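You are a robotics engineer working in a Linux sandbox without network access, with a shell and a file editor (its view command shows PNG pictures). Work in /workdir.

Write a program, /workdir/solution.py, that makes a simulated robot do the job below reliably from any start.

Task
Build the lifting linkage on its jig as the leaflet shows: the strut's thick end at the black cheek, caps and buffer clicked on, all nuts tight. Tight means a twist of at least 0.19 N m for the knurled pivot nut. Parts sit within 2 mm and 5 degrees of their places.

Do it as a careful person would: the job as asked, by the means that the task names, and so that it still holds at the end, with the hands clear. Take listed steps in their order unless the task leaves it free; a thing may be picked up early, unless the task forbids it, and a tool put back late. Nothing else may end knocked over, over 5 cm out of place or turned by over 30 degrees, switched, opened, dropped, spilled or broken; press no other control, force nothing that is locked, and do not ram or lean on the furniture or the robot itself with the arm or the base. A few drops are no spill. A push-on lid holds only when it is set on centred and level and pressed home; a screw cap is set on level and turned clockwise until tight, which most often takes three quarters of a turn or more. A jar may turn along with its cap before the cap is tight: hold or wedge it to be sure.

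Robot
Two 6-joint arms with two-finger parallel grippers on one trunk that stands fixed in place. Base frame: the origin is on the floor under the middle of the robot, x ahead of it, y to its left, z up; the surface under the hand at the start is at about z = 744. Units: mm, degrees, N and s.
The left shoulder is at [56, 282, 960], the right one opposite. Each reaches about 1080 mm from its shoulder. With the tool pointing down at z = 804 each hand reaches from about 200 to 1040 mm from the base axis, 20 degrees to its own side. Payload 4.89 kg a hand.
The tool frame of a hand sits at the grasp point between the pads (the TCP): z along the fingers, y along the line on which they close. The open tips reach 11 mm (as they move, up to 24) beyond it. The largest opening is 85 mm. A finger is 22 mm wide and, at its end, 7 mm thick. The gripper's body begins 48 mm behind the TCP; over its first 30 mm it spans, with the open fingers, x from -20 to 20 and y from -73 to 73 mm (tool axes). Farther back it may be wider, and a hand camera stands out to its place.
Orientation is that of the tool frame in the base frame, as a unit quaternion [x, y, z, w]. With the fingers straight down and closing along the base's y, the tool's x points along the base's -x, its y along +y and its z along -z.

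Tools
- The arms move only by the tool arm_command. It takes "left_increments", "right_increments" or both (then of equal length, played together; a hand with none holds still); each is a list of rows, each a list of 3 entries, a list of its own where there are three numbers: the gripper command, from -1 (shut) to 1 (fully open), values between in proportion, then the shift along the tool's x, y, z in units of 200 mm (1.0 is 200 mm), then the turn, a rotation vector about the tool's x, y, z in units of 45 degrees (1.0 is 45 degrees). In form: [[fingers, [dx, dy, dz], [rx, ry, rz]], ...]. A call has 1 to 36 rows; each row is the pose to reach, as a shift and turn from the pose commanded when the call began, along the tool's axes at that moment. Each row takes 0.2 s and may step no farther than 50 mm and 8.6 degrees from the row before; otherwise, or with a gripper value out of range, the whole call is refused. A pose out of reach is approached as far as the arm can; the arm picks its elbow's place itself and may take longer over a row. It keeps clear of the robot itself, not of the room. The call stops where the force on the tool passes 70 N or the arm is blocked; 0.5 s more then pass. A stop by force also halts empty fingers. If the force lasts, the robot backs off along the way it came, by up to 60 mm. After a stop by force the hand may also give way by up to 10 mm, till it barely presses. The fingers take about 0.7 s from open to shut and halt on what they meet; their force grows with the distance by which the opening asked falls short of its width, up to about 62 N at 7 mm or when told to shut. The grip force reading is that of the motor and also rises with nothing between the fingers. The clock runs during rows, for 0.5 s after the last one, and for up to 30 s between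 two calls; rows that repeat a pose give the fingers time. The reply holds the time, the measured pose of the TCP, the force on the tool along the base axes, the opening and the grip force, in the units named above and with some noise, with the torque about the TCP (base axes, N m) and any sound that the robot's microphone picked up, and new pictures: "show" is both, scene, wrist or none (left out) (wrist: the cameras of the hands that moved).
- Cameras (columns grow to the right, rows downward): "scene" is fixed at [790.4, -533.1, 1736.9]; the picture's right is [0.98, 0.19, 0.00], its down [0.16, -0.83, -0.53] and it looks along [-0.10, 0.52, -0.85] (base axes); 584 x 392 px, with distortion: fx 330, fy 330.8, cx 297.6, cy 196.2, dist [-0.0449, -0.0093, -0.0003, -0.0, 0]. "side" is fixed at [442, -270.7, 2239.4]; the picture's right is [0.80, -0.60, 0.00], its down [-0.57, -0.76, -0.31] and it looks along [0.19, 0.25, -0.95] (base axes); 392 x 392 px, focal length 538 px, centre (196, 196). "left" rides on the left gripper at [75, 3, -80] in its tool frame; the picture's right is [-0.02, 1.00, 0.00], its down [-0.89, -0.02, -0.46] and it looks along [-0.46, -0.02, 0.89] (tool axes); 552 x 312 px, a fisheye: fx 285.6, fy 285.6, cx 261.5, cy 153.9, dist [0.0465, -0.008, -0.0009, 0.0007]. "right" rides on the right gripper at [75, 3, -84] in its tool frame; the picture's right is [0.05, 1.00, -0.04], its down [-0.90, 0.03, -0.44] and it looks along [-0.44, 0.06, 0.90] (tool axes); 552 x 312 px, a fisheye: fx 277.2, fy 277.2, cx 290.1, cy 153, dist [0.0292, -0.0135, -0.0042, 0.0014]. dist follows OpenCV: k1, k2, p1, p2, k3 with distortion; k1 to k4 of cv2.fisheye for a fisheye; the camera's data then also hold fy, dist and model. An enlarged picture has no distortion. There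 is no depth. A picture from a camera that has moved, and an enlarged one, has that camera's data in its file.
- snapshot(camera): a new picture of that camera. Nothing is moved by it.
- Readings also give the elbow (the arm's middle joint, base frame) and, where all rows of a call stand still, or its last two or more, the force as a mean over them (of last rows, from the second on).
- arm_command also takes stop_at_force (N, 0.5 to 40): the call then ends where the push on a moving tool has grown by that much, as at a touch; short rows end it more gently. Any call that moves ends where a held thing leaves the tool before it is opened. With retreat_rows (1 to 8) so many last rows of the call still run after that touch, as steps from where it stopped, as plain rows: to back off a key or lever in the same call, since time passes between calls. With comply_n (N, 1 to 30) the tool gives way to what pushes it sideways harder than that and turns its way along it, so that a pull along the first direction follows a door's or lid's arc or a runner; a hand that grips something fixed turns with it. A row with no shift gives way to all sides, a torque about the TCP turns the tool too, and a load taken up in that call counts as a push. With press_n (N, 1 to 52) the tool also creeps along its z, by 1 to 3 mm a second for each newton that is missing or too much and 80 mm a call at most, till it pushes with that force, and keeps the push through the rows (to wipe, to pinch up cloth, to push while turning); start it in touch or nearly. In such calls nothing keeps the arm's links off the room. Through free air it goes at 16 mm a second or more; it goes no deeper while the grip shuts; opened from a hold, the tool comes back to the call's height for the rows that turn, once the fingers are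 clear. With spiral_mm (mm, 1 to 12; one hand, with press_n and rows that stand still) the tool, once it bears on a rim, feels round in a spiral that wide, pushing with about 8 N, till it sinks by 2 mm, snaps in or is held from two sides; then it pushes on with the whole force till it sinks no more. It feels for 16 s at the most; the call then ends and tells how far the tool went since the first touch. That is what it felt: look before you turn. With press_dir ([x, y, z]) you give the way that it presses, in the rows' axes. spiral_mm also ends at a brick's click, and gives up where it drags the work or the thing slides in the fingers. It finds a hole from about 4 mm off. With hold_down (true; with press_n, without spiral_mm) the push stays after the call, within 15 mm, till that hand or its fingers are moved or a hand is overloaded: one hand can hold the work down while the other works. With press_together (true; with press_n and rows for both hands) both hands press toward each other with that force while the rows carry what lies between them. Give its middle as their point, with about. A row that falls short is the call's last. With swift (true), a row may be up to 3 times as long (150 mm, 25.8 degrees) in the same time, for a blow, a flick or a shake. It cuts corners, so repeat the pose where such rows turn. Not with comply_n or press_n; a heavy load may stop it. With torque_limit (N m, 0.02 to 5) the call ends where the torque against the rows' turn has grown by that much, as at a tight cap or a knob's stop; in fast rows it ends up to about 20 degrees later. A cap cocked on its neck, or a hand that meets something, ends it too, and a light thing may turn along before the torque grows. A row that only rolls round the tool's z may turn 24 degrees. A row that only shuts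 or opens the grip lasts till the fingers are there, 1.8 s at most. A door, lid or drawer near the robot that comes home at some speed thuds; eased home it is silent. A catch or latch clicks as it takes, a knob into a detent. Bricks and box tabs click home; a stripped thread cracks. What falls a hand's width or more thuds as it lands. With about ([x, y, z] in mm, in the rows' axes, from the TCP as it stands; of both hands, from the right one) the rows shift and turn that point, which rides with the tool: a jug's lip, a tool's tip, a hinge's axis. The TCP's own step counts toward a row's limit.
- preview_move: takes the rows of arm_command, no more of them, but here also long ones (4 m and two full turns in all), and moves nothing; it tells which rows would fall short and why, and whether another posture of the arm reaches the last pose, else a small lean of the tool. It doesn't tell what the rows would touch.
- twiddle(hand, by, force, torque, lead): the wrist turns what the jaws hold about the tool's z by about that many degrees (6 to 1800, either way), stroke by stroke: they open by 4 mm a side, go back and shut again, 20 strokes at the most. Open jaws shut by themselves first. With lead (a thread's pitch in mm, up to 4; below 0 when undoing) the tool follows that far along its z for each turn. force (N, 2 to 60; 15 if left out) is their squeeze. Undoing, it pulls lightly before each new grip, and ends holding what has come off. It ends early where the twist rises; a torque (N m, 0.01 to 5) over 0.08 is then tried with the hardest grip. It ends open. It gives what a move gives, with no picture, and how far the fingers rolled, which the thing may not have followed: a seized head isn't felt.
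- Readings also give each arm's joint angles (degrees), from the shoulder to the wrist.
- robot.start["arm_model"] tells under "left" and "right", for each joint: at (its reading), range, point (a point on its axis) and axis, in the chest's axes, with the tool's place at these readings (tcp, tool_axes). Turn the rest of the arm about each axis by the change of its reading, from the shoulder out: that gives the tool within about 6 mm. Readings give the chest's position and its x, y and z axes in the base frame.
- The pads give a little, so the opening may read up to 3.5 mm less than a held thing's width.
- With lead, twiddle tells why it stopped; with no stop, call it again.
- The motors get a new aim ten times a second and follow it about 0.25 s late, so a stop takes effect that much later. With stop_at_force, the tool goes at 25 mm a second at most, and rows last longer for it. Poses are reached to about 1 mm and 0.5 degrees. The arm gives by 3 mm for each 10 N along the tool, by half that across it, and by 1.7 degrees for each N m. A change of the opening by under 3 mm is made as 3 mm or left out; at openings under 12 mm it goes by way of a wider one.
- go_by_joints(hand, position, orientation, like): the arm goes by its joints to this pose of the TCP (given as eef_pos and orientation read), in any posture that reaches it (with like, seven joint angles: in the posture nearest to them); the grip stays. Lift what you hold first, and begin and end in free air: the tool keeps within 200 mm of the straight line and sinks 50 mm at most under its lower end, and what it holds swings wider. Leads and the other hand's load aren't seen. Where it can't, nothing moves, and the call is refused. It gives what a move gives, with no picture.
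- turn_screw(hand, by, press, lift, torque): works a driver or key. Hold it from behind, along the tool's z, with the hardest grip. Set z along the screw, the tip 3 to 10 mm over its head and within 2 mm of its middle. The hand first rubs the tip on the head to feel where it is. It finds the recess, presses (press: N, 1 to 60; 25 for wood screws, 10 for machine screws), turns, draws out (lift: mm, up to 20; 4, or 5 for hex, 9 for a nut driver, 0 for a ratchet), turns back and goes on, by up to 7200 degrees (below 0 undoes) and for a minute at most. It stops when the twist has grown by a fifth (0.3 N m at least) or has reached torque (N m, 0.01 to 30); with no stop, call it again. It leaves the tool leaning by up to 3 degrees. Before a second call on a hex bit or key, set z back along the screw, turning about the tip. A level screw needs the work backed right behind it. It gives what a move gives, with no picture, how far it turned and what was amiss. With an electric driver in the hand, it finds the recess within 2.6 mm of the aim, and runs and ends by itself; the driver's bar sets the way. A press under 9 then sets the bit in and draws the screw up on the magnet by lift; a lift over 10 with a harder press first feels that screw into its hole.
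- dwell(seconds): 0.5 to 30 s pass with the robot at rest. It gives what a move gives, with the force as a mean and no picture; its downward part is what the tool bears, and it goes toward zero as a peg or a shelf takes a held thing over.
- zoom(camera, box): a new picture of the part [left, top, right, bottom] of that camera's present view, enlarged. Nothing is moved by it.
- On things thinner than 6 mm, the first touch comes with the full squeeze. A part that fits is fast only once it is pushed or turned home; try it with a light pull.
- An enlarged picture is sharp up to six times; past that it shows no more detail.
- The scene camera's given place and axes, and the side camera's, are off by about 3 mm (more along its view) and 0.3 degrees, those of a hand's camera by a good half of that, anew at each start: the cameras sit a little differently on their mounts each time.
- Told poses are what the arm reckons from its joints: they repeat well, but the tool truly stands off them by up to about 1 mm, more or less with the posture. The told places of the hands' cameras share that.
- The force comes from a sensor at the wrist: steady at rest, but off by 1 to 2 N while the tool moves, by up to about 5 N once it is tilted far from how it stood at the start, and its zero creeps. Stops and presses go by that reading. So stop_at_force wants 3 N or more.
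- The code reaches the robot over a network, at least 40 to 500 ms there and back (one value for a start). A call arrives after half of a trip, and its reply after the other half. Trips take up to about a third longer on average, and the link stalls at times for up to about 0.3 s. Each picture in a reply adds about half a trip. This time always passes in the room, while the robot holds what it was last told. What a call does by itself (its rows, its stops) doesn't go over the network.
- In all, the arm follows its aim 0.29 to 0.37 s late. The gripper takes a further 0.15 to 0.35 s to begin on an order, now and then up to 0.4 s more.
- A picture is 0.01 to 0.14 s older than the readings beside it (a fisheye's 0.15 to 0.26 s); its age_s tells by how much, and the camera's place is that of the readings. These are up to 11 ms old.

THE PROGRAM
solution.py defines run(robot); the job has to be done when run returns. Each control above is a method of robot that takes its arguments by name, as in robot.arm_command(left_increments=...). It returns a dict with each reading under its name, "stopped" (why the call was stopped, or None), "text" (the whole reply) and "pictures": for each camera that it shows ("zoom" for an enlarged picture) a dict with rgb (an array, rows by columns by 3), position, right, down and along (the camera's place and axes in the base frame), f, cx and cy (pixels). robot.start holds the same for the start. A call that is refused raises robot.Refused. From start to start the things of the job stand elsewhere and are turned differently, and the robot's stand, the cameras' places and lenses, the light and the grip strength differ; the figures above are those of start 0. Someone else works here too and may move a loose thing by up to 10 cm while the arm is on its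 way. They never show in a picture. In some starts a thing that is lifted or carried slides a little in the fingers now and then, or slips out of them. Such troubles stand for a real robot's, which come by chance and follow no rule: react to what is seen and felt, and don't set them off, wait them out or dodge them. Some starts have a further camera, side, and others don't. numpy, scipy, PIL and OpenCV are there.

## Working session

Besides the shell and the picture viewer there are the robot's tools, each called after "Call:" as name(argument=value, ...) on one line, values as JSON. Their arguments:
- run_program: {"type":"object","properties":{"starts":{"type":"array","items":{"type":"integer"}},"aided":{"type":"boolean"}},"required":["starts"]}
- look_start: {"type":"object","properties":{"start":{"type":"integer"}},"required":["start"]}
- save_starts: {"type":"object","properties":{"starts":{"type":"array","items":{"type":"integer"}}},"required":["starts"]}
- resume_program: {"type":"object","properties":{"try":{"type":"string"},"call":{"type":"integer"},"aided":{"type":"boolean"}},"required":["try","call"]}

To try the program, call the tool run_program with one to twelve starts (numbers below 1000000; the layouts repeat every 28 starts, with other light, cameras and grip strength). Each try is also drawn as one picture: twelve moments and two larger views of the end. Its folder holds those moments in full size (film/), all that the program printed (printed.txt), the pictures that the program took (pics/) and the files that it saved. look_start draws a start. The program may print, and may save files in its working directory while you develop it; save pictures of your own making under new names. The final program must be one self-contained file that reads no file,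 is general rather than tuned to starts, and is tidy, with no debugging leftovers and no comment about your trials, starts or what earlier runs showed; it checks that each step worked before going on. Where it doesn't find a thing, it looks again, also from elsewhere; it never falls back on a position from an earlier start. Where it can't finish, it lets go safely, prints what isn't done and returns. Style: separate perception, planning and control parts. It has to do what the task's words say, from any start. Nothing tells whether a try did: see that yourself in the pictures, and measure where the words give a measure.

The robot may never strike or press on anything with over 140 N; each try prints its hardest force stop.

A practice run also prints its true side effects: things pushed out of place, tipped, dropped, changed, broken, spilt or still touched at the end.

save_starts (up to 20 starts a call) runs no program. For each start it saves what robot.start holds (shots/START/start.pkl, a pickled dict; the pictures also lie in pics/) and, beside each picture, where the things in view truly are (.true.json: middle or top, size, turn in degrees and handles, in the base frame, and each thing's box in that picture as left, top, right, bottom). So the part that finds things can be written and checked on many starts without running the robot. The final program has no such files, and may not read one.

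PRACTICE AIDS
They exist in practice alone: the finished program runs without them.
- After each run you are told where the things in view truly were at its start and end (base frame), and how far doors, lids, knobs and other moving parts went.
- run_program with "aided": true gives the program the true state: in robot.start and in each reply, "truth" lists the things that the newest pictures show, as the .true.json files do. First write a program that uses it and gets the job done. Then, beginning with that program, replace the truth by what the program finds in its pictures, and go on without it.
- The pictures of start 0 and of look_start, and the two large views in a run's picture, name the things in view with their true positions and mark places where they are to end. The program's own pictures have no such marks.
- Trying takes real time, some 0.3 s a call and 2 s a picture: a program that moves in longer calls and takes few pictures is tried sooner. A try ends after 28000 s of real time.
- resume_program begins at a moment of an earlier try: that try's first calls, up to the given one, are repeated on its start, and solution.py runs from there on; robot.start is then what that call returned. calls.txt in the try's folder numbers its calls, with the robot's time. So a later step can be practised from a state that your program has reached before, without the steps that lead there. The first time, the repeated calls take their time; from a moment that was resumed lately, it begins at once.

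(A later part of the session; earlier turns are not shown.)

```bash
cd /workdir && ls && ls runs | tail -20 && wc -l dev/src/*
```

```text
dev
log.txt
pics
runs
shots
solution.py
start0
tools
view
042_start70
042_start71
042_start72
042_start73
043_start56
044_start56
045_start74
045_start75
045_start84
045_start85
045_start86
045_start87
045_start89
046_start20
046_start21
046_start22
046_start23
046_start24
046_start25
046_start26
   191 dev/src/10_geometry.py
   293 dev/src/20_models.py
   309 dev/src/30_perception.py
   129 dev/src/35_survey.py
   197 dev/src/37_scene.py
    90 dev/src/40_reach.py
   283 dev/src/45_planner.py
   133 dev/src/50_control.py
   305 dev/src/55_fitter.py
   234 dev/src/60_job.py
  2164 total
```

```bash
cd /workdir && cat dev/src/60_job.py
```

```text
# ======================================================================================
# The job
# ======================================================================================

class Job:
    def __init__(self, robot):
        self.hands = {side: Hand(robot, side) for side in ("left", "right")}
        self.todo = leaflet()
        self.scene = self.planner = self.at_work = None
        self.fitters = {}
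        self.camera_heights = cycle((1190, 1160, 1220))

    def call_on(self, side):
        """Takes the other hand out of the way of this one."""
        for hand in self.hands.values():
            rest = tool_pose((420, hand.sign * 560, 1090))
            if hand.side != side and norm(place_of(hand.pose) - place_of(rest)) > 20:
                hand.move(raised(hand.pose, 30), moved(hand.pose, (-60, 0, 70)), rest)
        self.at_work = side
        return self.hands.get(side)

    def overview(self):
        """Views of the whole bench, each time from another height."""
        views, height = [], next(self.camera_heights)
        for side in self.hands:
            hand = self.call_on(side)
            hand.asked_opening = FULL_OPENING
            for x, pitch, ys in ((540, 18, (550, 330, 110)), (710, 8, (110, 330, 550))):
                for y in ys:
                    tool = tool_pose((0, 0, 0), pitch=pitch)
                    hand.move(moved(tool, (x, hand.sign * y, height) - place_of(tool @ hand.camera.mount)), rest=2)
                    views.append(hand.look_ahead())
        return views

    def view_jig(self, side, jig):
        """Views of the jig from several sides, by which to calibrate this hand's camera."""
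        hand, views = self.call_on(side), []
        end = np.sign(jig[1, 0]) * hand.sign
        pocket, middle = shift(end * POCKET_X), shift(end * 50, -20)
        for spot, yaw, most_pitch in ((pocket, 0, 15), (pocket, -70, 0), (pocket, 0, -20),
                                      (pocket, 70, 0), (middle, 0, 0)):
            if tools := hand.reach.viewpoints(hand.camera.mount, place_of(jig @ spot), 260, yaw, most_pitch):
                hand.move(tools[0], rest=2)
                views.append(hand.look(carry(jig @ spot, lattice((-80, 0, 80), (-80, 0, 80), [0]))))
        return views

    def touch_jig(self, side):
        """The height at which this hand feels a bare spot of the jig, if it reaches one."""
        hand, scene = self.call_on(side), self.scene
        spots = carry(scene.jig, lattice((-185, -75, -40, 0, 40, 75, 185), (0, -35, 35), [tip_reach(0)]))
        things = JIG_GUIDES.at(scene.jig) + union(part.solids for part in scene.parts)
        tools = [tool for tool in map(tool_pose, spots[norm(spots - place_of(scene.jig), axis=1).argsort()])
                 if things.distance(carry(tool, finger_points(0))).min() > 10]
        tool = max(tools, key=lambda tool: min(hand.reach.spare(raised(tool, 80)), 120), default=None)
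        if tool is None or hand.reach.spare(raised(tool, 80)) < 5:
            return None
        hand.asked_opening = 0
        hand.go(raised(tool, 75), raised(tool, 20))
        if not hand.feel(raised(tool, -8), 4):
            raise Trouble("the jig is not felt where it was seen")
        hand.press(3)
        height = hand.pose[2, 3] - tip_reach(0)
        hand.go(raised(tool, 80))
        return height if abs(height - scene.jig[2, 3]) < 4 else None

    def prepare(self):
        """Finds the jig and the parts, and calibrates both hands on the jig."""
        for _ in range(3):
            overview = self.overview()
            if (jig := Survey(overview).find_jig((742, 758))) is None:
                continue
            views = {side: self.view_jig(side, jig) for side in reversed(self.hands)}
            jigs = {side: calibrate(hand.camera, views[side], jig) for side, hand in self.hands.items()}
            if all(found is not None for found in jigs.values()):
                break
        else:
            raise Trouble("the jig is not found")
        for side, hand in self.hands.items():
            balance_white(hand.camera, views[side], jigs[side])
        self.scene = Scene(midway(*jigs.values()), Survey(overview))
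        for side, hand in self.hands.items():
            felt = calibrate(hand.camera, views[side], jigs[side], self.touch_jig(side))
            jigs[side] = jigs[side] if felt is None else felt
        survey = Survey(overview)
        self.scene = Scene(midway(*jigs.values()), survey)
        self.planner = Planner(self.scene, {side: hand.reach for side, hand in self.hands.items()})
        self.fitters = {side: Fitter(hand, self.scene, self.planner, jigs[side])
                        for side, hand in self.hands.items()}
        for kind in KINDS:
            for _ in range(self.scene.missing(kind)):
                self.look_for(kind, survey)
        self.scene.map_bench(survey)

    def nearest_fitter(self, place):
        spare = {side: hand.reach.spare(tool_pose((max(place[0], 520), place[1], 900)))
                 for side, hand in self.hands.items()}
        side = self.at_work if spare.get(self.at_work, 0) > 100 else max(spare, key=spare.get)
        self.call_on(side)
        return self.fitters[side]

    def look_for(self, kind, survey):
        """Looks closely at the places where this survey suggests a lost part, till it is found."""
        for pose in self.scene.suspects(survey, kind)[:4]:
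            views = self.nearest_fitter(place_of(pose)).inspect(Part(kind, pose))
            if self.scene.confirm(Part(kind, pose), views):
                return

    def find_anew(self, part):
        """Searches around a part whose place is in doubt, for it and for what it may have knocked aside."""
        place = part.middle
        survey = Survey(self.nearest_fitter(place).look_around(place), place[:2] - 280, (560, 560))
        self.scene.parts.remove(part)
        knocked = self.scene.gone_from(survey, place)
        for other in knocked:
            self.scene.parts.remove(other)
        for lost in (part, *knocked):
            self.look_for(lost.kind, survey)

    def advance(self, seat):
        """Takes the next step toward filling this seat."""
        scene, planner, kind = self.scene, self.planner, seat.kind
        if scene.missing(kind):
            survey = Survey(self.overview())
            self.look_for(kind, survey)
            scene.map_bench(survey)
        goal, in_the_way = scene.jig @ seat.pose, scene.in_the_way_of(seat)
        parts = in_the_way or scene.loose(kind)
        if len(in_the_way) > 1 or in_the_way and parts[0].kind is not kind:
            leg = planner.best_leg(parts)
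        elif in_the_way and parts[0].is_over(goal) and kind is not NUT:
            parts[0].pose, parts[0].seat = goal, seat
            return self.push_down(parts[0])
        else:
            leg = planner.best_leg(parts, goal)
        leg = leg or planner.best_leg(scene.crowding(parts))
        if leg:
            return self.carry(leg, seat)
        scene.felt = Solids()
        for part in parts:
            if drag := planner.drag(part):
                side, tool, slide = drag
                self.call_on(side)
                self.fitters[side].drag(tool, slide)
                return self.find_anew(part)
        raise Trouble(f"no {kind.name} is found within reach")

    def carry(self, leg, seat):
        self.call_on(leg.side)
        fitter, part = self.fitters[leg.side], leg.part
        build_in = fitter.screw_on if part.kind is NUT else fitter.put_on
        try:
            if not fitter.pick(leg):
                return
            if not leg.is_last:
                fitter.lift()
                fitter.set_down(leg.goal)
            elif build_in(leg, seat) and fitter.looks_seated(part):
                return
        except Trouble:
            self.recover(part, fitter)
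            raise
        if part.seat:
            self.push_down(part)
        elif part.kind is not STRUT and tilt_of(part.pose) > 3:
            self.find_anew(part)

    def push_down(self, part):
        """Pushes on each end of a part with the fingertips, and so feels and hears whether it is home."""
        for _ in range(3):
            gaps = []
            for *point, opening in part.kind.pushes:
                if push := self.planner.push(part, carry(part.pose, point), opening):
                    side, tool = push
                    self.call_on(side)
                    gaps.append(self.fitters[side].push(part, tool, opening))
            if gaps and min(gaps) < -min(part.seat.entry / 3, 4):
                self.find_anew(part)
                raise Trouble(f"the {part.kind.name} is not in its seat")
            is_down = max(gaps, default=np.inf) < 1.5
            if is_down and (part.has_clicked or not part.seat.clicks):
                return
        if not is_down:
            raise Trouble(f"the {part.kind.name} does not go right down")
        print(f"The {part.seat} is right down, but was not heard to click.")

    def recover(self, part, fitter):
        """Frees the hand, and finds anew a part whose place is in doubt."""
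        hand = fitter.hand
        if fitter.is_holding and part.seat is None:
            with suppress(Trouble):
                hand.go(raised(hand.pose, 40), stride=10)
                fitter.set_down(part.pose)
        if fitter.part is not None:
            fitter.give_up()
        if part.seat is None:
            self.find_anew(part)

    def build(self, seat):
        trouble = Trouble("there is no way to its seat")
        for _ in range(14):
            try:
                self.advance(seat)
            except Trouble as error:
                trouble = error
                print(f"Setback with the {seat}: {trouble}.")
                if self.scene.is_filled(seat) or any(fitter.part for fitter in self.fitters.values()):
                    break
            if self.scene.is_filled(seat):
                return
        raise trouble

    def withdraw(self):
        """Leaves both hands empty and well clear of the work."""
        for fitter in self.fitters.values():
            if fitter.part is not None:
                with suppress(Trouble):
                    fitter.give_up()
        with suppress(Trouble):
            self.call_on(None)

    def run(self):
        try:
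            self.prepare()
            while self.todo:
                self.build(self.todo[0])
                self.todo.pop(0)
            print("The linkage is built.")
        except Exception as trouble:    # whatever the cause, the hands still have to let go
            print(f"Stopped: {trouble}. Not done: {', '.join(map(str, self.todo))}.")
        self.withdraw()


def run(robot):
    Job(robot).run()
```

```bash
cd /workdir && cat dev/src/55_fitter.py
```

```text
SNUG, TIGHT, AMPLY_TIGHT = 0.1, 0.21, 0.3                   # twists of a nut, in N m
TIGHTENING_STEPS = 16 * (1.5,) + 8 * (3,) + 8 * (9,)        # the longer ones serve pads that slip


class Fitter:
    """One hand at work: it looks at parts, takes them, carries them and puts them in place."""

    def __init__(self, hand, scene, planner, jig):
        self.hand, self.scene, self.planner = hand, scene, planner
        self.jig = jig                  # where this arm's own readings put the jig
        self.part = self.grasp = None
        self.hold = None                # the pose of the held part in the tool frame

    def can_go(self, tool):
        """Whether the open hand reaches this pose and touches nothing there."""
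        points = carry(tool, finger_points(FULL_OPENING))
        return min(self.hand.reach.spare(tool), self.scene.over_ground(points).min(),
                   self.scene.solids().distance(points).min()) > 10

    def travel(self, tool):
        self.hand.go(*self.planner.route(self.hand.side, self.hand.pose, tool))

    def bring_over(self, pose):
        """Carries the held part to this pose, or as low over it as is clear."""
        hand = self.hand
        hand.go(*self.planner.carrying_route(hand.side, hand.pose, self.holding_at(pose), self.part, self.hold),
                stride=30)

    def viewpoint(self, tool):
        """A pose above this one from which both ends of a long part are in view."""
        tool = raised(tool, 135) @ shift(90)
        while not self.can_go(tool) and tool[0, 3] > 450:
            tool = moved(tool, (-10, 0, 0))
        return tool

    def look_around(self, place):
        """Wide views of the bench around this place."""
        hand, views = self.hand, []
        hand.asked_opening = FULL_OPENING
        for aside in ((-90, -70, 0), (-90, 70, 0), (20, 0, 0)):
            tool = tool_pose(np.add((max(place[0], 520), place[1], self.scene.bench + 300), aside), pitch=12)
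            while not self.can_go(tool) and tool[0, 3] > 450:
                tool = moved(tool, (-10, 5 * hand.sign, 0)) @ turn(y=-1)
            self.travel(tool)
            views.append(hand.look_ahead())
        return views

    def inspect(self, part):
        """Views of a supposed part from several sides."""
        hand, views, size = self.hand, [], part.kind.radius + 14
        hand.asked_opening = FULL_OPENING
        for yaws in ((-80, -55, -30), (0,), (80, 55, 30)):
            tools = [tool for yaw in yaws
                     for tool in hand.reach.viewpoints(hand.camera.mount, part.middle, 175 + 1.1 * size, yaw)
                     if self.can_go(tool)]
            if tools:
                self.travel(tools[0])
                views.append(hand.look(part.middle + lattice((-size, size), (-size, size), [0])))
        return views

    def locate(self, part, views, reach):
        """Corrects a part's pose from a new look at it, together with the earlier views."""
        kind, newest = part.kind, self.hand.look_over(part.points)
        screens = self.scene.solids().near(place_of(part.pose), 200)
        freedom = ((3, 3, 0.7, 0, 0, 0) if kind.is_round else (3, 3, 2, 10, 1, 2) if kind is STRUT
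                   else (3, 3, 1.5, 0.5, 0.5, 2))
        rolls = kind.rolls if kind is STRUT and not views else [0]
        views += newest
        edges = kind.edges_in(part.pose)
        pose = Matcher(views, edges, part.pose, screens).search(
            level_shifts(reach), freedom, turn(z=heading(part.pose))[:3, :3], lattice(rolls, [0], [0])).pose
        check = Matcher(newest, edges, pose, screens).refine(pose, (1, 1, 1, 0, 0, 0))
        if check.support < kind.least_close_support:
            raise Trouble(f"the {kind.name} is not where it was seen")
        part.pose = pose

    def pick(self, leg):
        """Shuts the fingers on a part; returns False if a closer look calls for another grasp."""
        hand, part, grasp = self.hand, leg.part, leg.grasp
        part.pose = part.pose @ leg.taken_as
        hand.asked_opening = FULL_OPENING
        views = []
        if part.kind.radius > 100:
            self.travel(self.viewpoint(raised(part.pose @ grasp.tool, 35)))
            planned = part.pose
            self.locate(part, views, 6)
            if norm(turn_of(inv(planned) @ part.pose)) > 5:
                return False
        hand.asked_opening = grasp.opening
        self.travel(hovering(part.pose @ grasp.tool))
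        self.locate(part, views, 6)
        hand.go(backed_off(part.pose @ grasp.tool, 22), stride=15)
        self.locate(part, views, 2)
        if hand.feel(part.pose @ grasp.tool, 6):
            self.scene.felt += finger_solids(grasp.opening).near((0, 0, 20), grasp.opening / 2).at(hand.pose)
            raise Trouble("the fingers met something")
        hand.set_fingers(0)
        self.part, self.grasp, self.hold = part, grasp, inv(hand.pose) @ part.pose
        self.check_hold()
        return True

    def lift(self):
        hand = self.hand
        slide = self.planner.way_out(self.part, hand.pose, self.grasp)
        if slide.any():
            hand.feel(moved(hand.pose, slide + 1.5 * UP), 15)
        hand.go(raised(hand.pose, 25), stride=10)
        self.check_hold()

    def check_hold(self):
        """Makes sure that the part is between the fingers, and finds how it sits there."""
        hand, kind = self.hand, self.part.kind
        if not self.is_holding:
            raise Trouble(f"the {kind.name} is not in the fingers")
        views = hand.look_over(carry(hand.pose @ self.hold, kind.skin))
        tool = views[0].tool if views else hand.pose
        pads, axes, spin = tool @ shift(z=15), tool[:3, :3], 0 if kind.is_round else 1
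        on_pads = inv(pads) @ tool @ self.hold
        screens = self.scene.solids(without=self.part).near(place_of(tool), 90) + kind.solids.at(tool @ self.hold)
        matcher = Matcher(views, edges_at(on_pads, kind.edges_in(self.part.pose)), pads, screens)
        fit = matcher.refine(pads, (0.5, 1, 0, 0.5, 1, spin), axes=axes)
        if fit.seen < 35:
            return
        if kind is not BAR:         # whose ends are out of view
            slid = matcher.search(lattice(np.r_[-8:9], [0], np.r_[-4:11:2]), (3, 0.7, 3, 0.5, 5, spin),
                                  axes=axes, turns=lattice([0], np.r_[-18:19:2], [0]))
            fit = slid if slid.support > fit.support + 0.15 else fit
        if fit.support < 0.35:
            raise Trouble(f"the {kind.name} has turned in the fingers")
        self.hold = inv(tool) @ fit.pose @ on_pads

    @property
    def is_holding(self):
        return self.part is not None and -4.5 < self.hand.opening - self.grasp.width < 2

    def holding_at(self, pose):
        """The tool pose that puts the held part at this pose."""
        return pose @ inv(self.hold)

    def gap(self, goal):
        """How far the held part is above this pose."""
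        return (self.hand.pose @ self.hold)[2, 3] - goal[2, 3]

    def look_at_seat(self, seat):
        span = np.linspace(-1, 1, 9) * (seat.kind.radius + 40)
        return self.hand.look_over(carry(self.jig @ seat.pose, lattice(span, span, [0])))

    def _screens(self):
        """All that may hide a piece of the jig, where this arm finds it."""
        solids = self.scene.solids(without=self.part).near(place_of(self.jig), 220)
        solids = solids.at(self.jig @ inv(self.scene.jig))
        return solids if self.part is None else solids + self.part.kind.solids.at(self.hand.pose @ self.hold)

    def locate_jig(self, views, without=None):
        matcher = Matcher(views, self.scene.assembly_edges(without), self.jig, self._screens())
        fit = matcher.search(level_shifts(3), (1.5, 1.5, 0, 0, 0, 0.15))
        if fit.support < 0.3:
            raise Trouble("the jig does not look as it should")
        self.jig = fit.pose

    def insert(self, leg, seat):
        """Brings the held part on to its pins or into its pocket."""
        hand, on_jig = self.hand, inv(self.scene.jig) @ leg.goal
        self.lift()
        self.bring_over(raised(self.jig @ on_jig, seat.entry + 14))
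        for attempt in range(3):
            self.check_hold()
            self.locate_jig(self.look_at_seat(seat))
            if self.lower(self.jig @ on_jig, seat, feel_round=attempt > 0):
                return
            hand.go(raised(hand.pose, 30), stride=10)
        raise Trouble(f"the {seat.kind.name} does not go in")

    def lower(self, goal, seat, feel_round):
        """Lowers the held part toward this pose in its seat; tells whether it got past the rim."""
        hand, rim = self.hand, seat.entry - 2.5
        unturned = THREAD_LENGTH if seat.kind is NUT else 0.0

        def may_jump():
            """Whether it is caught so high that a firm push would end in a hard landing."""
            return seat.force == FIRM and self.gap(goal) > (rim if seat.clicks else seat.entry)

        hand.settle(self.holding_at(raised(goal, seat.entry + 3)))
        hand.heard_snap = False
        hand.feel(raised(hand.pose, unturned - self.gap(goal) - 1.5), 8)
        if not self.is_holding:
            raise Trouble(f"the {seat.kind.name} has slipped out")
        if may_jump() or feel_round and self.gap(goal) > rim:
            hand.press(12, spiral_mm=4)
        if not may_jump() and (seat.force == FIRM or self.gap(goal) > unturned + 1):
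            hand.push_home(seat.force, hand.pose[2, 3] - self.gap(goal) + unturned, till_snap=seat.clicks)
        return self.gap(goal) < rim

    def put_on(self, leg, seat):
        """Puts the held part in its seat and lets go; tells whether it was felt or heard to go home."""
        part = self.part
        self.insert(leg, seat)
        is_down = self.gap(self.jig @ seat.pose) < 2
        part.pose, part.seat = self.scene.jig @ seat.pose, seat
        self.let_go()
        part.has_clicked = self.hand.heard_snap
        return part.has_clicked if seat.clicks else is_down

    def screw_on(self, leg, seat):
        """Screws the held nut tight and lets go. If the fingers lose it, it stays on its pin to be taken anew."""
        nut, twist = self.part, 0.0
        if not nut.is_over(leg.goal):
            self.insert(leg, seat)
        with suppress(Trouble):
            twist = self.screw(self.jig @ seat.pose)
        nut.pose = raised(self.scene.jig @ seat.pose, np.clip(self.gap(self.jig @ seat.pose), 0, THREAD_LENGTH))
        nut.seat = seat if twist > SNUG else None
        if twist > SNUG:
            print(f"The {seat} {'is' if twist >= TIGHT else 'may not be'} tight: it took {twist:.2f} N m.")
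        self.let_go()
        return twist > SNUG

    def screw(self, goal):
        """Runs the held nut down with a light grip and tightens it with a hard one; returns the twist."""
        hand, grasp, gap = self.hand, self.grasp, self.gap(goal)
        nut = hand.pose @ self.hold
        home = shift(*place_of(nut)[:2], goal[2, 3]) @ turn(z=heading(nut))
        first, last = self.planner.stroke(hand.side, self.part, home, grasp)
        pace = 22.0 if grasp.tool[2, 2] < -0.999 else 12.0

        def tool_at(angle):
            return self.holding_at(raised(home, max(gap - 0.5, 0)) @ turn(z=angle))

        def sweep(opening, start, end):
            nonlocal gap
            angles = np.linspace(start, end, int(np.ceil(abs(end - start) / pace)) + 1)
            hand.asked_opening = opening
            hand.play([tool_at(angle) for angle in angles], origin=tool_at(start), swift=True)
            gap -= THREAD_PITCH * max(start - end, 0) / 360
            return hand.twist_about(place_of(home))

        angle = twist = 0.0
        while twist < TIGHT and gap > -5 and first - last > 25:
            sweep(grasp.width - 2, angle, last)
            if hand.squeeze < 5:
                break
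            idle, angle = sweep(grasp.opening, last, first), first
            if norm(place_of(hand.pose) - place_of(tool_at(first))) > 1:
                hand.go(tool_at(first))
            for step in TIGHTENING_STEPS if gap < 0 else ():
                twist, angle = max(twist, sweep(0, angle, angle - step) - idle), angle - step
                if twist > AMPLY_TIGHT or angle < (first - 11 if twist < SNUG else last + 12):
                    break
        return twist

    def looks_seated(self, part):
        hand, kind, seat = self.hand, part.kind, part.seat
        if kind.radius > 100:
            self.travel(self.viewpoint(hand.pose))
        goal = self.jig @ seat.pose
        views = hand.look_over(carry(goal, kind.skin))
        with suppress(Trouble):
            self.locate_jig(views if kind.radius > 100 else self.look_at_seat(seat), without=part)
        goal = self.jig @ seat.pose
        tilt = 0.3 if kind.is_round else 3
        fit = Matcher(views, kind.edges, goal, self._screens()).search(
            lattice([0], [0], np.arange(-1, seat.entry + 3)), (0.1, 0.1, 5, tilt, tilt, 0))
        return fit.support > 0.5 and abs(carry(fit.pose, kind.footing) - carry(goal, kind.footing)).max() < 1.4

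    def push(self, part, tool, opening):
        """Bears down on a part with the fingertips; returns how far above this tool pose they come to rest."""
        hand, seat, tool = self.hand, part.seat, self.jig @ inv(self.scene.jig) @ tool
        hand.asked_opening, hand.heard_snap = opening, part.has_clicked
        self.travel(raised(tool, seat.entry + 12))
        hand.feel(raised(tool, -1), 6)
        hand.push_home(seat.force, tool[2, 3], till_snap=seat.clicks)
        gap, part.has_clicked = hand.pose[2, 3] - tool[2, 3], hand.heard_snap
        hand.go(raised(hand.pose, 45), stride=15)
        return gap

    def drag(self, tool, slide):
        """Draws along whatever the fingertips meet at about this pose."""
        hand = self.hand
        hand.asked_opening = 0
        self.travel(raised(tool, 20))
        if hand.feel(raised(tool, -20), 5):
            hand.press(8)
            hand.feel(moved(hand.pose, slide - 2 * UP), 20)
        hand.go(raised(hand.pose, 45), stride=15)

    def set_down(self, goal):
        self.bring_over(raised(goal, 20))
        self.check_hold()
        self.hand.feel(self.holding_at(raised(goal, -1.5)), 5)
        self.part.pose = goal
        self.let_go()

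    def give_up(self):
        """Lowers what is still held on to whatever lies below, and lets go of it."""
        hand, part = self.hand, self.part
        if self.is_holding:
            hand.feel(raised(hand.pose, -150), 6)
        if part.seat is None:
            part.pose = hand.pose @ self.hold
        self.let_go()

    def let_go(self):
        self.hand.set_fingers(self.grasp.opening)
        self.part = None
        self.hand.go(backed_off(self.hand.pose, 35), stride=15)
```

```bash
cd /workdir && cat dev/src/45_planner.py
```

```text
@dataclass
class Leg:
    """One carry: a hand takes a part by a grasp and brings it to its seat or to a stop on the way."""
    part: Part
    side: str
    grasp: Grasp
    taken_as: np.ndarray            # the symmetry under which the part is taken
    goal: np.ndarray                # the pose to which the part, taken so, is brought
    is_last: bool
    cost: float


class Planner:
    """Chooses hands, grasps, stops and ways that are within reach and clear of other things."""

    STOP_COST = 12.0

    def __init__(self, scene, reaches):
        self.scene, self.reaches = scene, reaches

    def _hold_cost(self, side, tool, grasp, others, most_lean):
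        lean = np.degrees(np.arccos(np.clip(-tool[2, 2], -1, 1)))
        if lean > most_lean or tool[0, 0] > 0.7:
            return np.inf
        spare = self.reaches[side].spare(hovering(tool))
        if spare < 5:
            return np.inf
        points = carry(tool, grasp.points)
        gaps = others.distance(np.vstack([points, points + 5 * UP, points + 14 * UP]))
        if gaps.min() < 0.4 or self.scene.over_ground(points).min() < -1:
            return np.inf
        beside = gaps[len(points):]
        return (lean / 8 + (lean / 14) ** 2 + 1.5 * (1 + tool[0, 0]) ** 2 + 40 / spare + grasp.cost / 2
                + 12 * np.exp(-beside.min() / 1.5) + 0.05 * np.exp(-beside / 6).sum())

    def _costs(self, part, pose, most_lean=52.0):
        """For each hand, grasp and symmetry, the cost of holding the part at this pose."""
        kind = part.kind
        others = (self.scene.solids(without=part) + self.scene.felt).near(place_of(pose), 130)
        return np.array([[self._hold_cost(side, pose @ symmetry @ grasp.tool, grasp, others, most_lean)
                          for symmetry in kind.symmetries]
                         for side, grasp in product(self.reaches, kind.grasps)])

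    def _stops(self, part, toward, on_jig):
        """Poses in which the part can be set down: some between the arms, some on its way to a point."""
        scene, kind = self.scene, part.kind
        others, stops = scene.solids(without=part), []
        headings = [0] if kind.is_round else [heading(part.pose), heading(scene.jig), heading(scene.jig) + 90]
        places = carry(scene.jig, lattice(np.r_[-600:601:20], np.r_[-320:161:20], [0]))
        shared = np.array([min(toward[0], 700), 0, toward[2]])
        lying = [raised(turn(x=roll), -carry(turn(x=roll), kind.skin)[:, 2].min()) for roll in kind.rolls]
        for aim, angle in product((shared, (place_of(part.pose) + toward) / 2), headings):
            chosen = []
            for x, y, _ in places[norm((places - aim) * (1, 1.5, 0), axis=1).argsort()]:
                if len(chosen) * len(headings) >= 5:
                    break
                spot = shift(x, y) @ turn(z=angle)
                floor = scene.floor_under(carry(spot, kind.footing))
                taken = any(norm(place_of(other)[:2] - (x, y)) < 50 for other in chosen)
                if taken or floor is None or floor > scene.bench and not on_jig:
                    continue
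                points = carry(raised(spot, floor - kind.skin[:, 2].min()), kind.skin)
                points[:, 2] = points[:, 2].clip(floor + 9)
                if others.distance(points).min() > 8 and scene.over_ground(points).min() > 0:
                    chosen.append(raised(spot, floor))
            stops += chosen
        return [stop @ pose for stop, pose in product(stops, lying)]

    def next_leg(self, part, goal):
        """The first carry of the cheapest way to the goal; without a goal, to the bare bench."""
        kind = part.kind
        if part.is_toppled:
            return self._righting_leg(part)
        here = self._costs(part, part.pose)
        ends, there = [], []
        if goal is not None:
            ends, there = [goal], [self._costs(part, goal, 25.0 if kind is NUT else 52.0)]
        if not there or (here.min(1) + there[0].min(1)).min() > here.min() + there[0].min() + self.STOP_COST:
            stops = self._stops(part, place_of(part.pose if goal is None else goal), goal is not None)
            ends += stops
            there += [self._costs(part, stop) for stop in stops]
        if not ends:
            return None
        holding = np.min(there, axis=2)
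        onward = np.zeros(len(ends))
        if goal is not None:
            onward[1:] = np.inf
            for _ in range(3):
                to_go = (holding + onward[:, None]).min(0)
                onward[1:] = (holding[1:] + to_go).min(1) + self.STOP_COST
        totals = here.min(1) + holding + onward[:, None]
        end, hold = np.unravel_index(totals.argmin(), totals.shape)
        if np.isinf(totals[end, hold]):
            return None
        side, grasp = list(product(self.reaches, kind.grasps))[hold]
        return Leg(part, side, grasp, kind.symmetries[here[hold].argmin()],
                   ends[end] @ kind.symmetries[there[end][hold].argmin()],
                   goal is not None and end == 0, totals[end, hold])

    def best_leg(self, parts, goal=None):
        """The next carry of the one among these parts that is easiest to bring to the goal."""
        legs = filter(None, (self.next_leg(part, goal) for part in parts))
        return min(legs, key=lambda leg: leg.cost + norm(place_of(leg.goal) - leg.part.middle) / 120,
                   default=None)

    def _toppled_grasps(self, part):
        """Grasps of a round part that lies on its side or its head: across it, or by its two ends."""
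        kind, width, axis = part.kind, part.kind.grasps[0].width, part.pose[:3, 2]
        waist = lattice([0], [0], np.arange(0, 26, 0.5))
        waist = waist[abs(kind.solids.distance(waist + (width / 2, 0, 0))) < 0.2]
        yaws = np.degrees(np.arctan2(axis[1], axis[0])) + np.arange(0, 360, 20 if axis[2] < -0.99 else 180)
        foot, fingers = shift(*part.middle[:2], part.points[:, 2].min()), finger_points(width + 2)
        slack = 7 + (2 * kind.radius - width if axis[2] < -0.5 else 0)
        for yaw, pitch, aside, height in product(yaws, range(-36, 55, 9), range(-9, 10, 3), (1.5, 5, 11)):
            tool = (inv(part.pose) @ foot @ turn(z=yaw)
                    @ tool_pose((aside, 0, height + 11 * abs(np.sin(np.radians(pitch)))), 0, pitch)
                    @ shift(z=-tip_reach(width)))
            x, _, z = carry(inv(tool), waist).T
            covered = np.sum((abs(x) < 10.5) & (z < tip_reach(width) - 0.5)) / 2
            if covered >= 3 and kind.solids.distance(carry(tool, fingers)).min() > 0.9:
                yield Grasp(tool, width, 60 / covered, slack)
        length, (x, y, _) = kind.edges[:, 2].max(), part.pose[2, :3]
        for depth in (4, -width / 6):
            yield from grasps((0, 0, length / 2), length, -99, (-90, 90), (0, 20), depth, 20 - depth,
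                              turn(z=np.degrees(np.arctan2(y, x))) @ turn(y=90))

    def _open_spots(self, part):
        """Three places on the bench with much room around them, not too far from this part."""
        scene, spots = self.scene, []
        places = lattice(np.r_[480:821:20], np.r_[-640:641:20], [scene.bench])
        merit = (sample(scene.free_room(part), places[:, :2] - scene.corner).clip(0, 90)
                 - norm(places - part.middle, axis=1) / 12)
        for _ in range(3):
            spots.append(places[merit.argmax()])
            merit[norm(places - spots[-1], axis=1) < 50] = -np.inf
        return spots

    def _righting_leg(self, part):
        """A carry that turns a part from its head on to its side, or from its side on to its foot."""
        scene, best = self.scene, None
        wanted, leeway = (0, 8) if tilt_of(part.pose) < 135 else (90, 3)
        others, plain = scene.solids(without=part) + scene.felt, part.kind.grasps[0]
        spots, holds = self._open_spots(part), list(self._toppled_grasps(part))

        def cost_of(side, tool, grasp):
            return self._hold_cost(side, tool, grasp, others.near(place_of(tool), 130), 55)

        for side in self.reaches:
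            ends = []
            for pitch in (-38, -30, -20, 0, 20, 30, 38, 46, 54):
                tools = [tool_pose(spot, yaw, pitch) for spot in spots for yaw in range(-90, 91, 30)]
                tools = [raised(tool, scene.bench + 1 - carry(tool, plain.points)[:, 2].min())
                         for tool in tools]
                ends.append(min(((cost_of(side, tool, plain), tool) for tool in tools), key=itemgetter(0)))
            for grasp in holds:
                taking = cost_of(side, part.pose @ grasp.tool, grasp)
                for setting, tool in ends if np.isfinite(taking) else ():
                    goal = tool @ inv(grasp.tool)
                    fall = carry(goal, part.kind.skin)[:, 2].min() - scene.bench
                    cost = (taking + setting + self.STOP_COST + max(fall, 0) ** 2 / 4
                            + ((tilt_of(goal) - wanted) / leeway) ** 2)
                    if cost < (best.cost if best else np.inf):
                        best = Leg(part, side, grasp, np.eye(4), raised(goal, max(-fall, 0)), False, cost)
        return best

    def push(self, part, point, opening):
        """The hand and the tool pose that bear on just this point of a part, be it with the fingertips' edge."""
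        others = self.scene.solids(without=part).near(point, 130)
        tools = [tool_pose(point, yaw, pitch) @ shift(10 * np.sign(pitch), 0, -tip_reach(opening))
                 for yaw in range(0, 360, 15) for pitch in (0, -8, 8, -16, 16)]
        touch = Grasp(np.eye(4), opening, 0.0)
        cost, side, tool = min(((self._hold_cost(side, raised(tool, 1), touch, others, 90), side, tool)
                                for side, tool in product(self.reaches, tools)), key=itemgetter(0))
        return (side, tool) if np.isfinite(cost) else None

    def stroke(self, side, part, pose, grasp):
        """The angles between which a hand can turn a nut that it holds at this pose."""
        others = self.scene.solids(without=part).near(place_of(pose), 130)

        def farthest(way):
            for angle in range(5, 180, 5):
                tool = pose @ turn(z=way * angle) @ grasp.tool
                if tool[0, 0] > 0.35 or np.isinf(self._hold_cost(side, tool, grasp, others, 90)):
                    break
            return way * (angle - 5)

        first, last = farthest(1), farthest(-1)
        excess = max(first - last - 176, 0) / 2
        return first - excess, last + excess

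    def way_out(self, part, tool, grasp):
        """The level shift after which the held part can rise without catching on another thing."""
        others = self.scene.solids(without=part).near(place_of(part.pose), part.kind.radius + 60)
        points = np.vstack([part.points, carry(tool, finger_points(grasp.width))]) + 1.5 * UP
        allowed = others.distance(points).clip(None, 2.5) - 0.7

        def overlap(slide):
            steps = [slide / 2] + [slide + height * UP for height in range(0, 41, 4)]
            return max((allowed - others.distance(points + step)).max() for step in steps)

        stay = np.zeros(3)
        if overlap(stay) <= 0:
            return stay
        return min([stay, *slides((6, 12, 20, 30, 45))],
                   key=lambda slide: max(overlap(slide), 0) + norm(slide) / 40)

    def drag(self, part):
        """A hand, its pose on top of a part that no grasp gets at, and a shift that draws it into the open."""
        scene = self.scene
        touch = self.push(part, np.r_[part.middle[:2], part.points[:, 2].max()], 0)
        if touch is None:
            return None
        side, tool = touch
        others = scene.solids(without=part).near(part.middle, part.kind.radius + 100)
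        points = np.vstack([part.points, carry(tool, finger_points(0))]) + 3 * UP
        allowed = others.distance(points).clip(None, 2.5) - 0.7

        def is_open(slide):
            return (all((others.distance(points + share * slide) > allowed).all() for share in np.r_[0.1:1:10j])
                    and sample(scene.leeway, (part.points + slide)[:, :2] - scene.corner).min() > 15
                    and self.reaches[side].spare(hovering(moved(tool, slide))) > 5)

        def closeness(slide):
            return np.exp(-others.distance(points + slide) / 15).mean() + norm(slide) / 2000

        slide = min(filter(is_open, slides((15, 25, 40, 60))), key=closeness, default=None)
        return None if slide is None else (side, tool, slide)

    def route(self, side, start, end):
        """Corners of a way for an empty hand, above all parts and round taller things."""
        points = finger_points(50)[::3]
        hang = max(pose[2, 3] - carry(pose, points)[:, 2].min() for pose in (start, end))
        level = self.scene.jig[2, 3] + 70 + hang
        above = [raised(pose, max(0.0, level - pose[2, 3])) for pose in (start, end)]

        def fault(corners):
            path = path_through(corners, 30)
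            return (sum(self.scene.over_ground(carry(pose, points)).min() < 10 for pose in path)
                    + sum(self.reaches[side].spare(pose) < 0 for pose in path))

        options = [above]
        for back in (40, 80, 140, 200) if fault(above) else ():
            options.append([above[0], *(moved(pose, (-back, 0, 0)) for pose in above), above[1]])
        return [*min(options, key=fault), end]

    def _bends(self, side, start, end, toll):
        """The tool poses at the bends of the cheapest way over this map of costs."""
        ends = np.array([place_of(start), place_of(end)])
        spans = [np.arange(low - 120, high + 121, 35) for low, high in np.sort(ends[:, :2], axis=0).T]
        middle = raised(between(start, end, 0.5), 40)
        places = [place for place in lattice(*spans, [middle[2, 3]])
                  if self.reaches[side].spare(moved(middle, place - place_of(middle))) > 25]
        nodes = np.vstack([ends, *places])[:, :2] - self.scene.corner
        nodes = nodes[(np.arange(len(nodes)) < 2) | (sample(self.scene.room, nodes) > 10)]
        ways = nodes - nodes[:, None]
        costs = sum(sample(toll, nodes[:, None] + share * ways) for share in np.arange(0.5, 32) / 32)
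        before = dijkstra(costs * norm(ways, axis=2) + 100, indices=1, return_predecessors=True)[1]
        chain = [0]
        while before[chain[-1]] >= 0:
            chain.append(before[chain[-1]])
        gone = np.cumsum(norm(np.diff(nodes[chain], axis=0), axis=1))
        bends = [between(start, end, length / gone[-1]) for length in gone[:-1]]
        for bend, node in zip(bends, chain[1:]):
            bend[:2, 3] = nodes[node] + self.scene.corner
        return bends

    def carrying_route(self, side, start, end, part, hold):
        """A way to above the end that keeps the held part low, and off other things as far as it can."""
        scene, kind = self.scene, part.kind
        heights = scene.heights(part)
        toll = (1 + 3 * np.exp(-scene.free_room(part) / 20) + 40 * np.exp(-scene.leeway.clip(0) / 35)
                + cv2.GaussianBlur(heights, (0, 0), 8 + kind.radius / 8) / 6)
        bends = self._bends(side, start, end, toll) if kind.radius < 100 else []
        path = [start, start, *path_through([start, *bends, end], 22)]
        clear = np.maximum(cv2.dilate(heights, np.ones((21, 21))) + 10 + kind.radius / 12, 31)
        points = np.vstack([finger_points(50)[::2], carry(hold, kind.skin)])
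        levels = []
        for pose in path:
            x, y, z = carry(pose, points).T
            levels.append(pose[2, 3] + (sample(clear, np.c_[x, y] - scene.corner) + scene.bench - z).max())
        levels[-1] = max(levels[-1], end[2, 3])
        levels = ndimage.grey_dilation(levels, structure=[-36, -18, 0, 0, 0, -18, -36])
        return [raised(pose, level - pose[2, 3]) for pose, level in zip(path, levels)]
```

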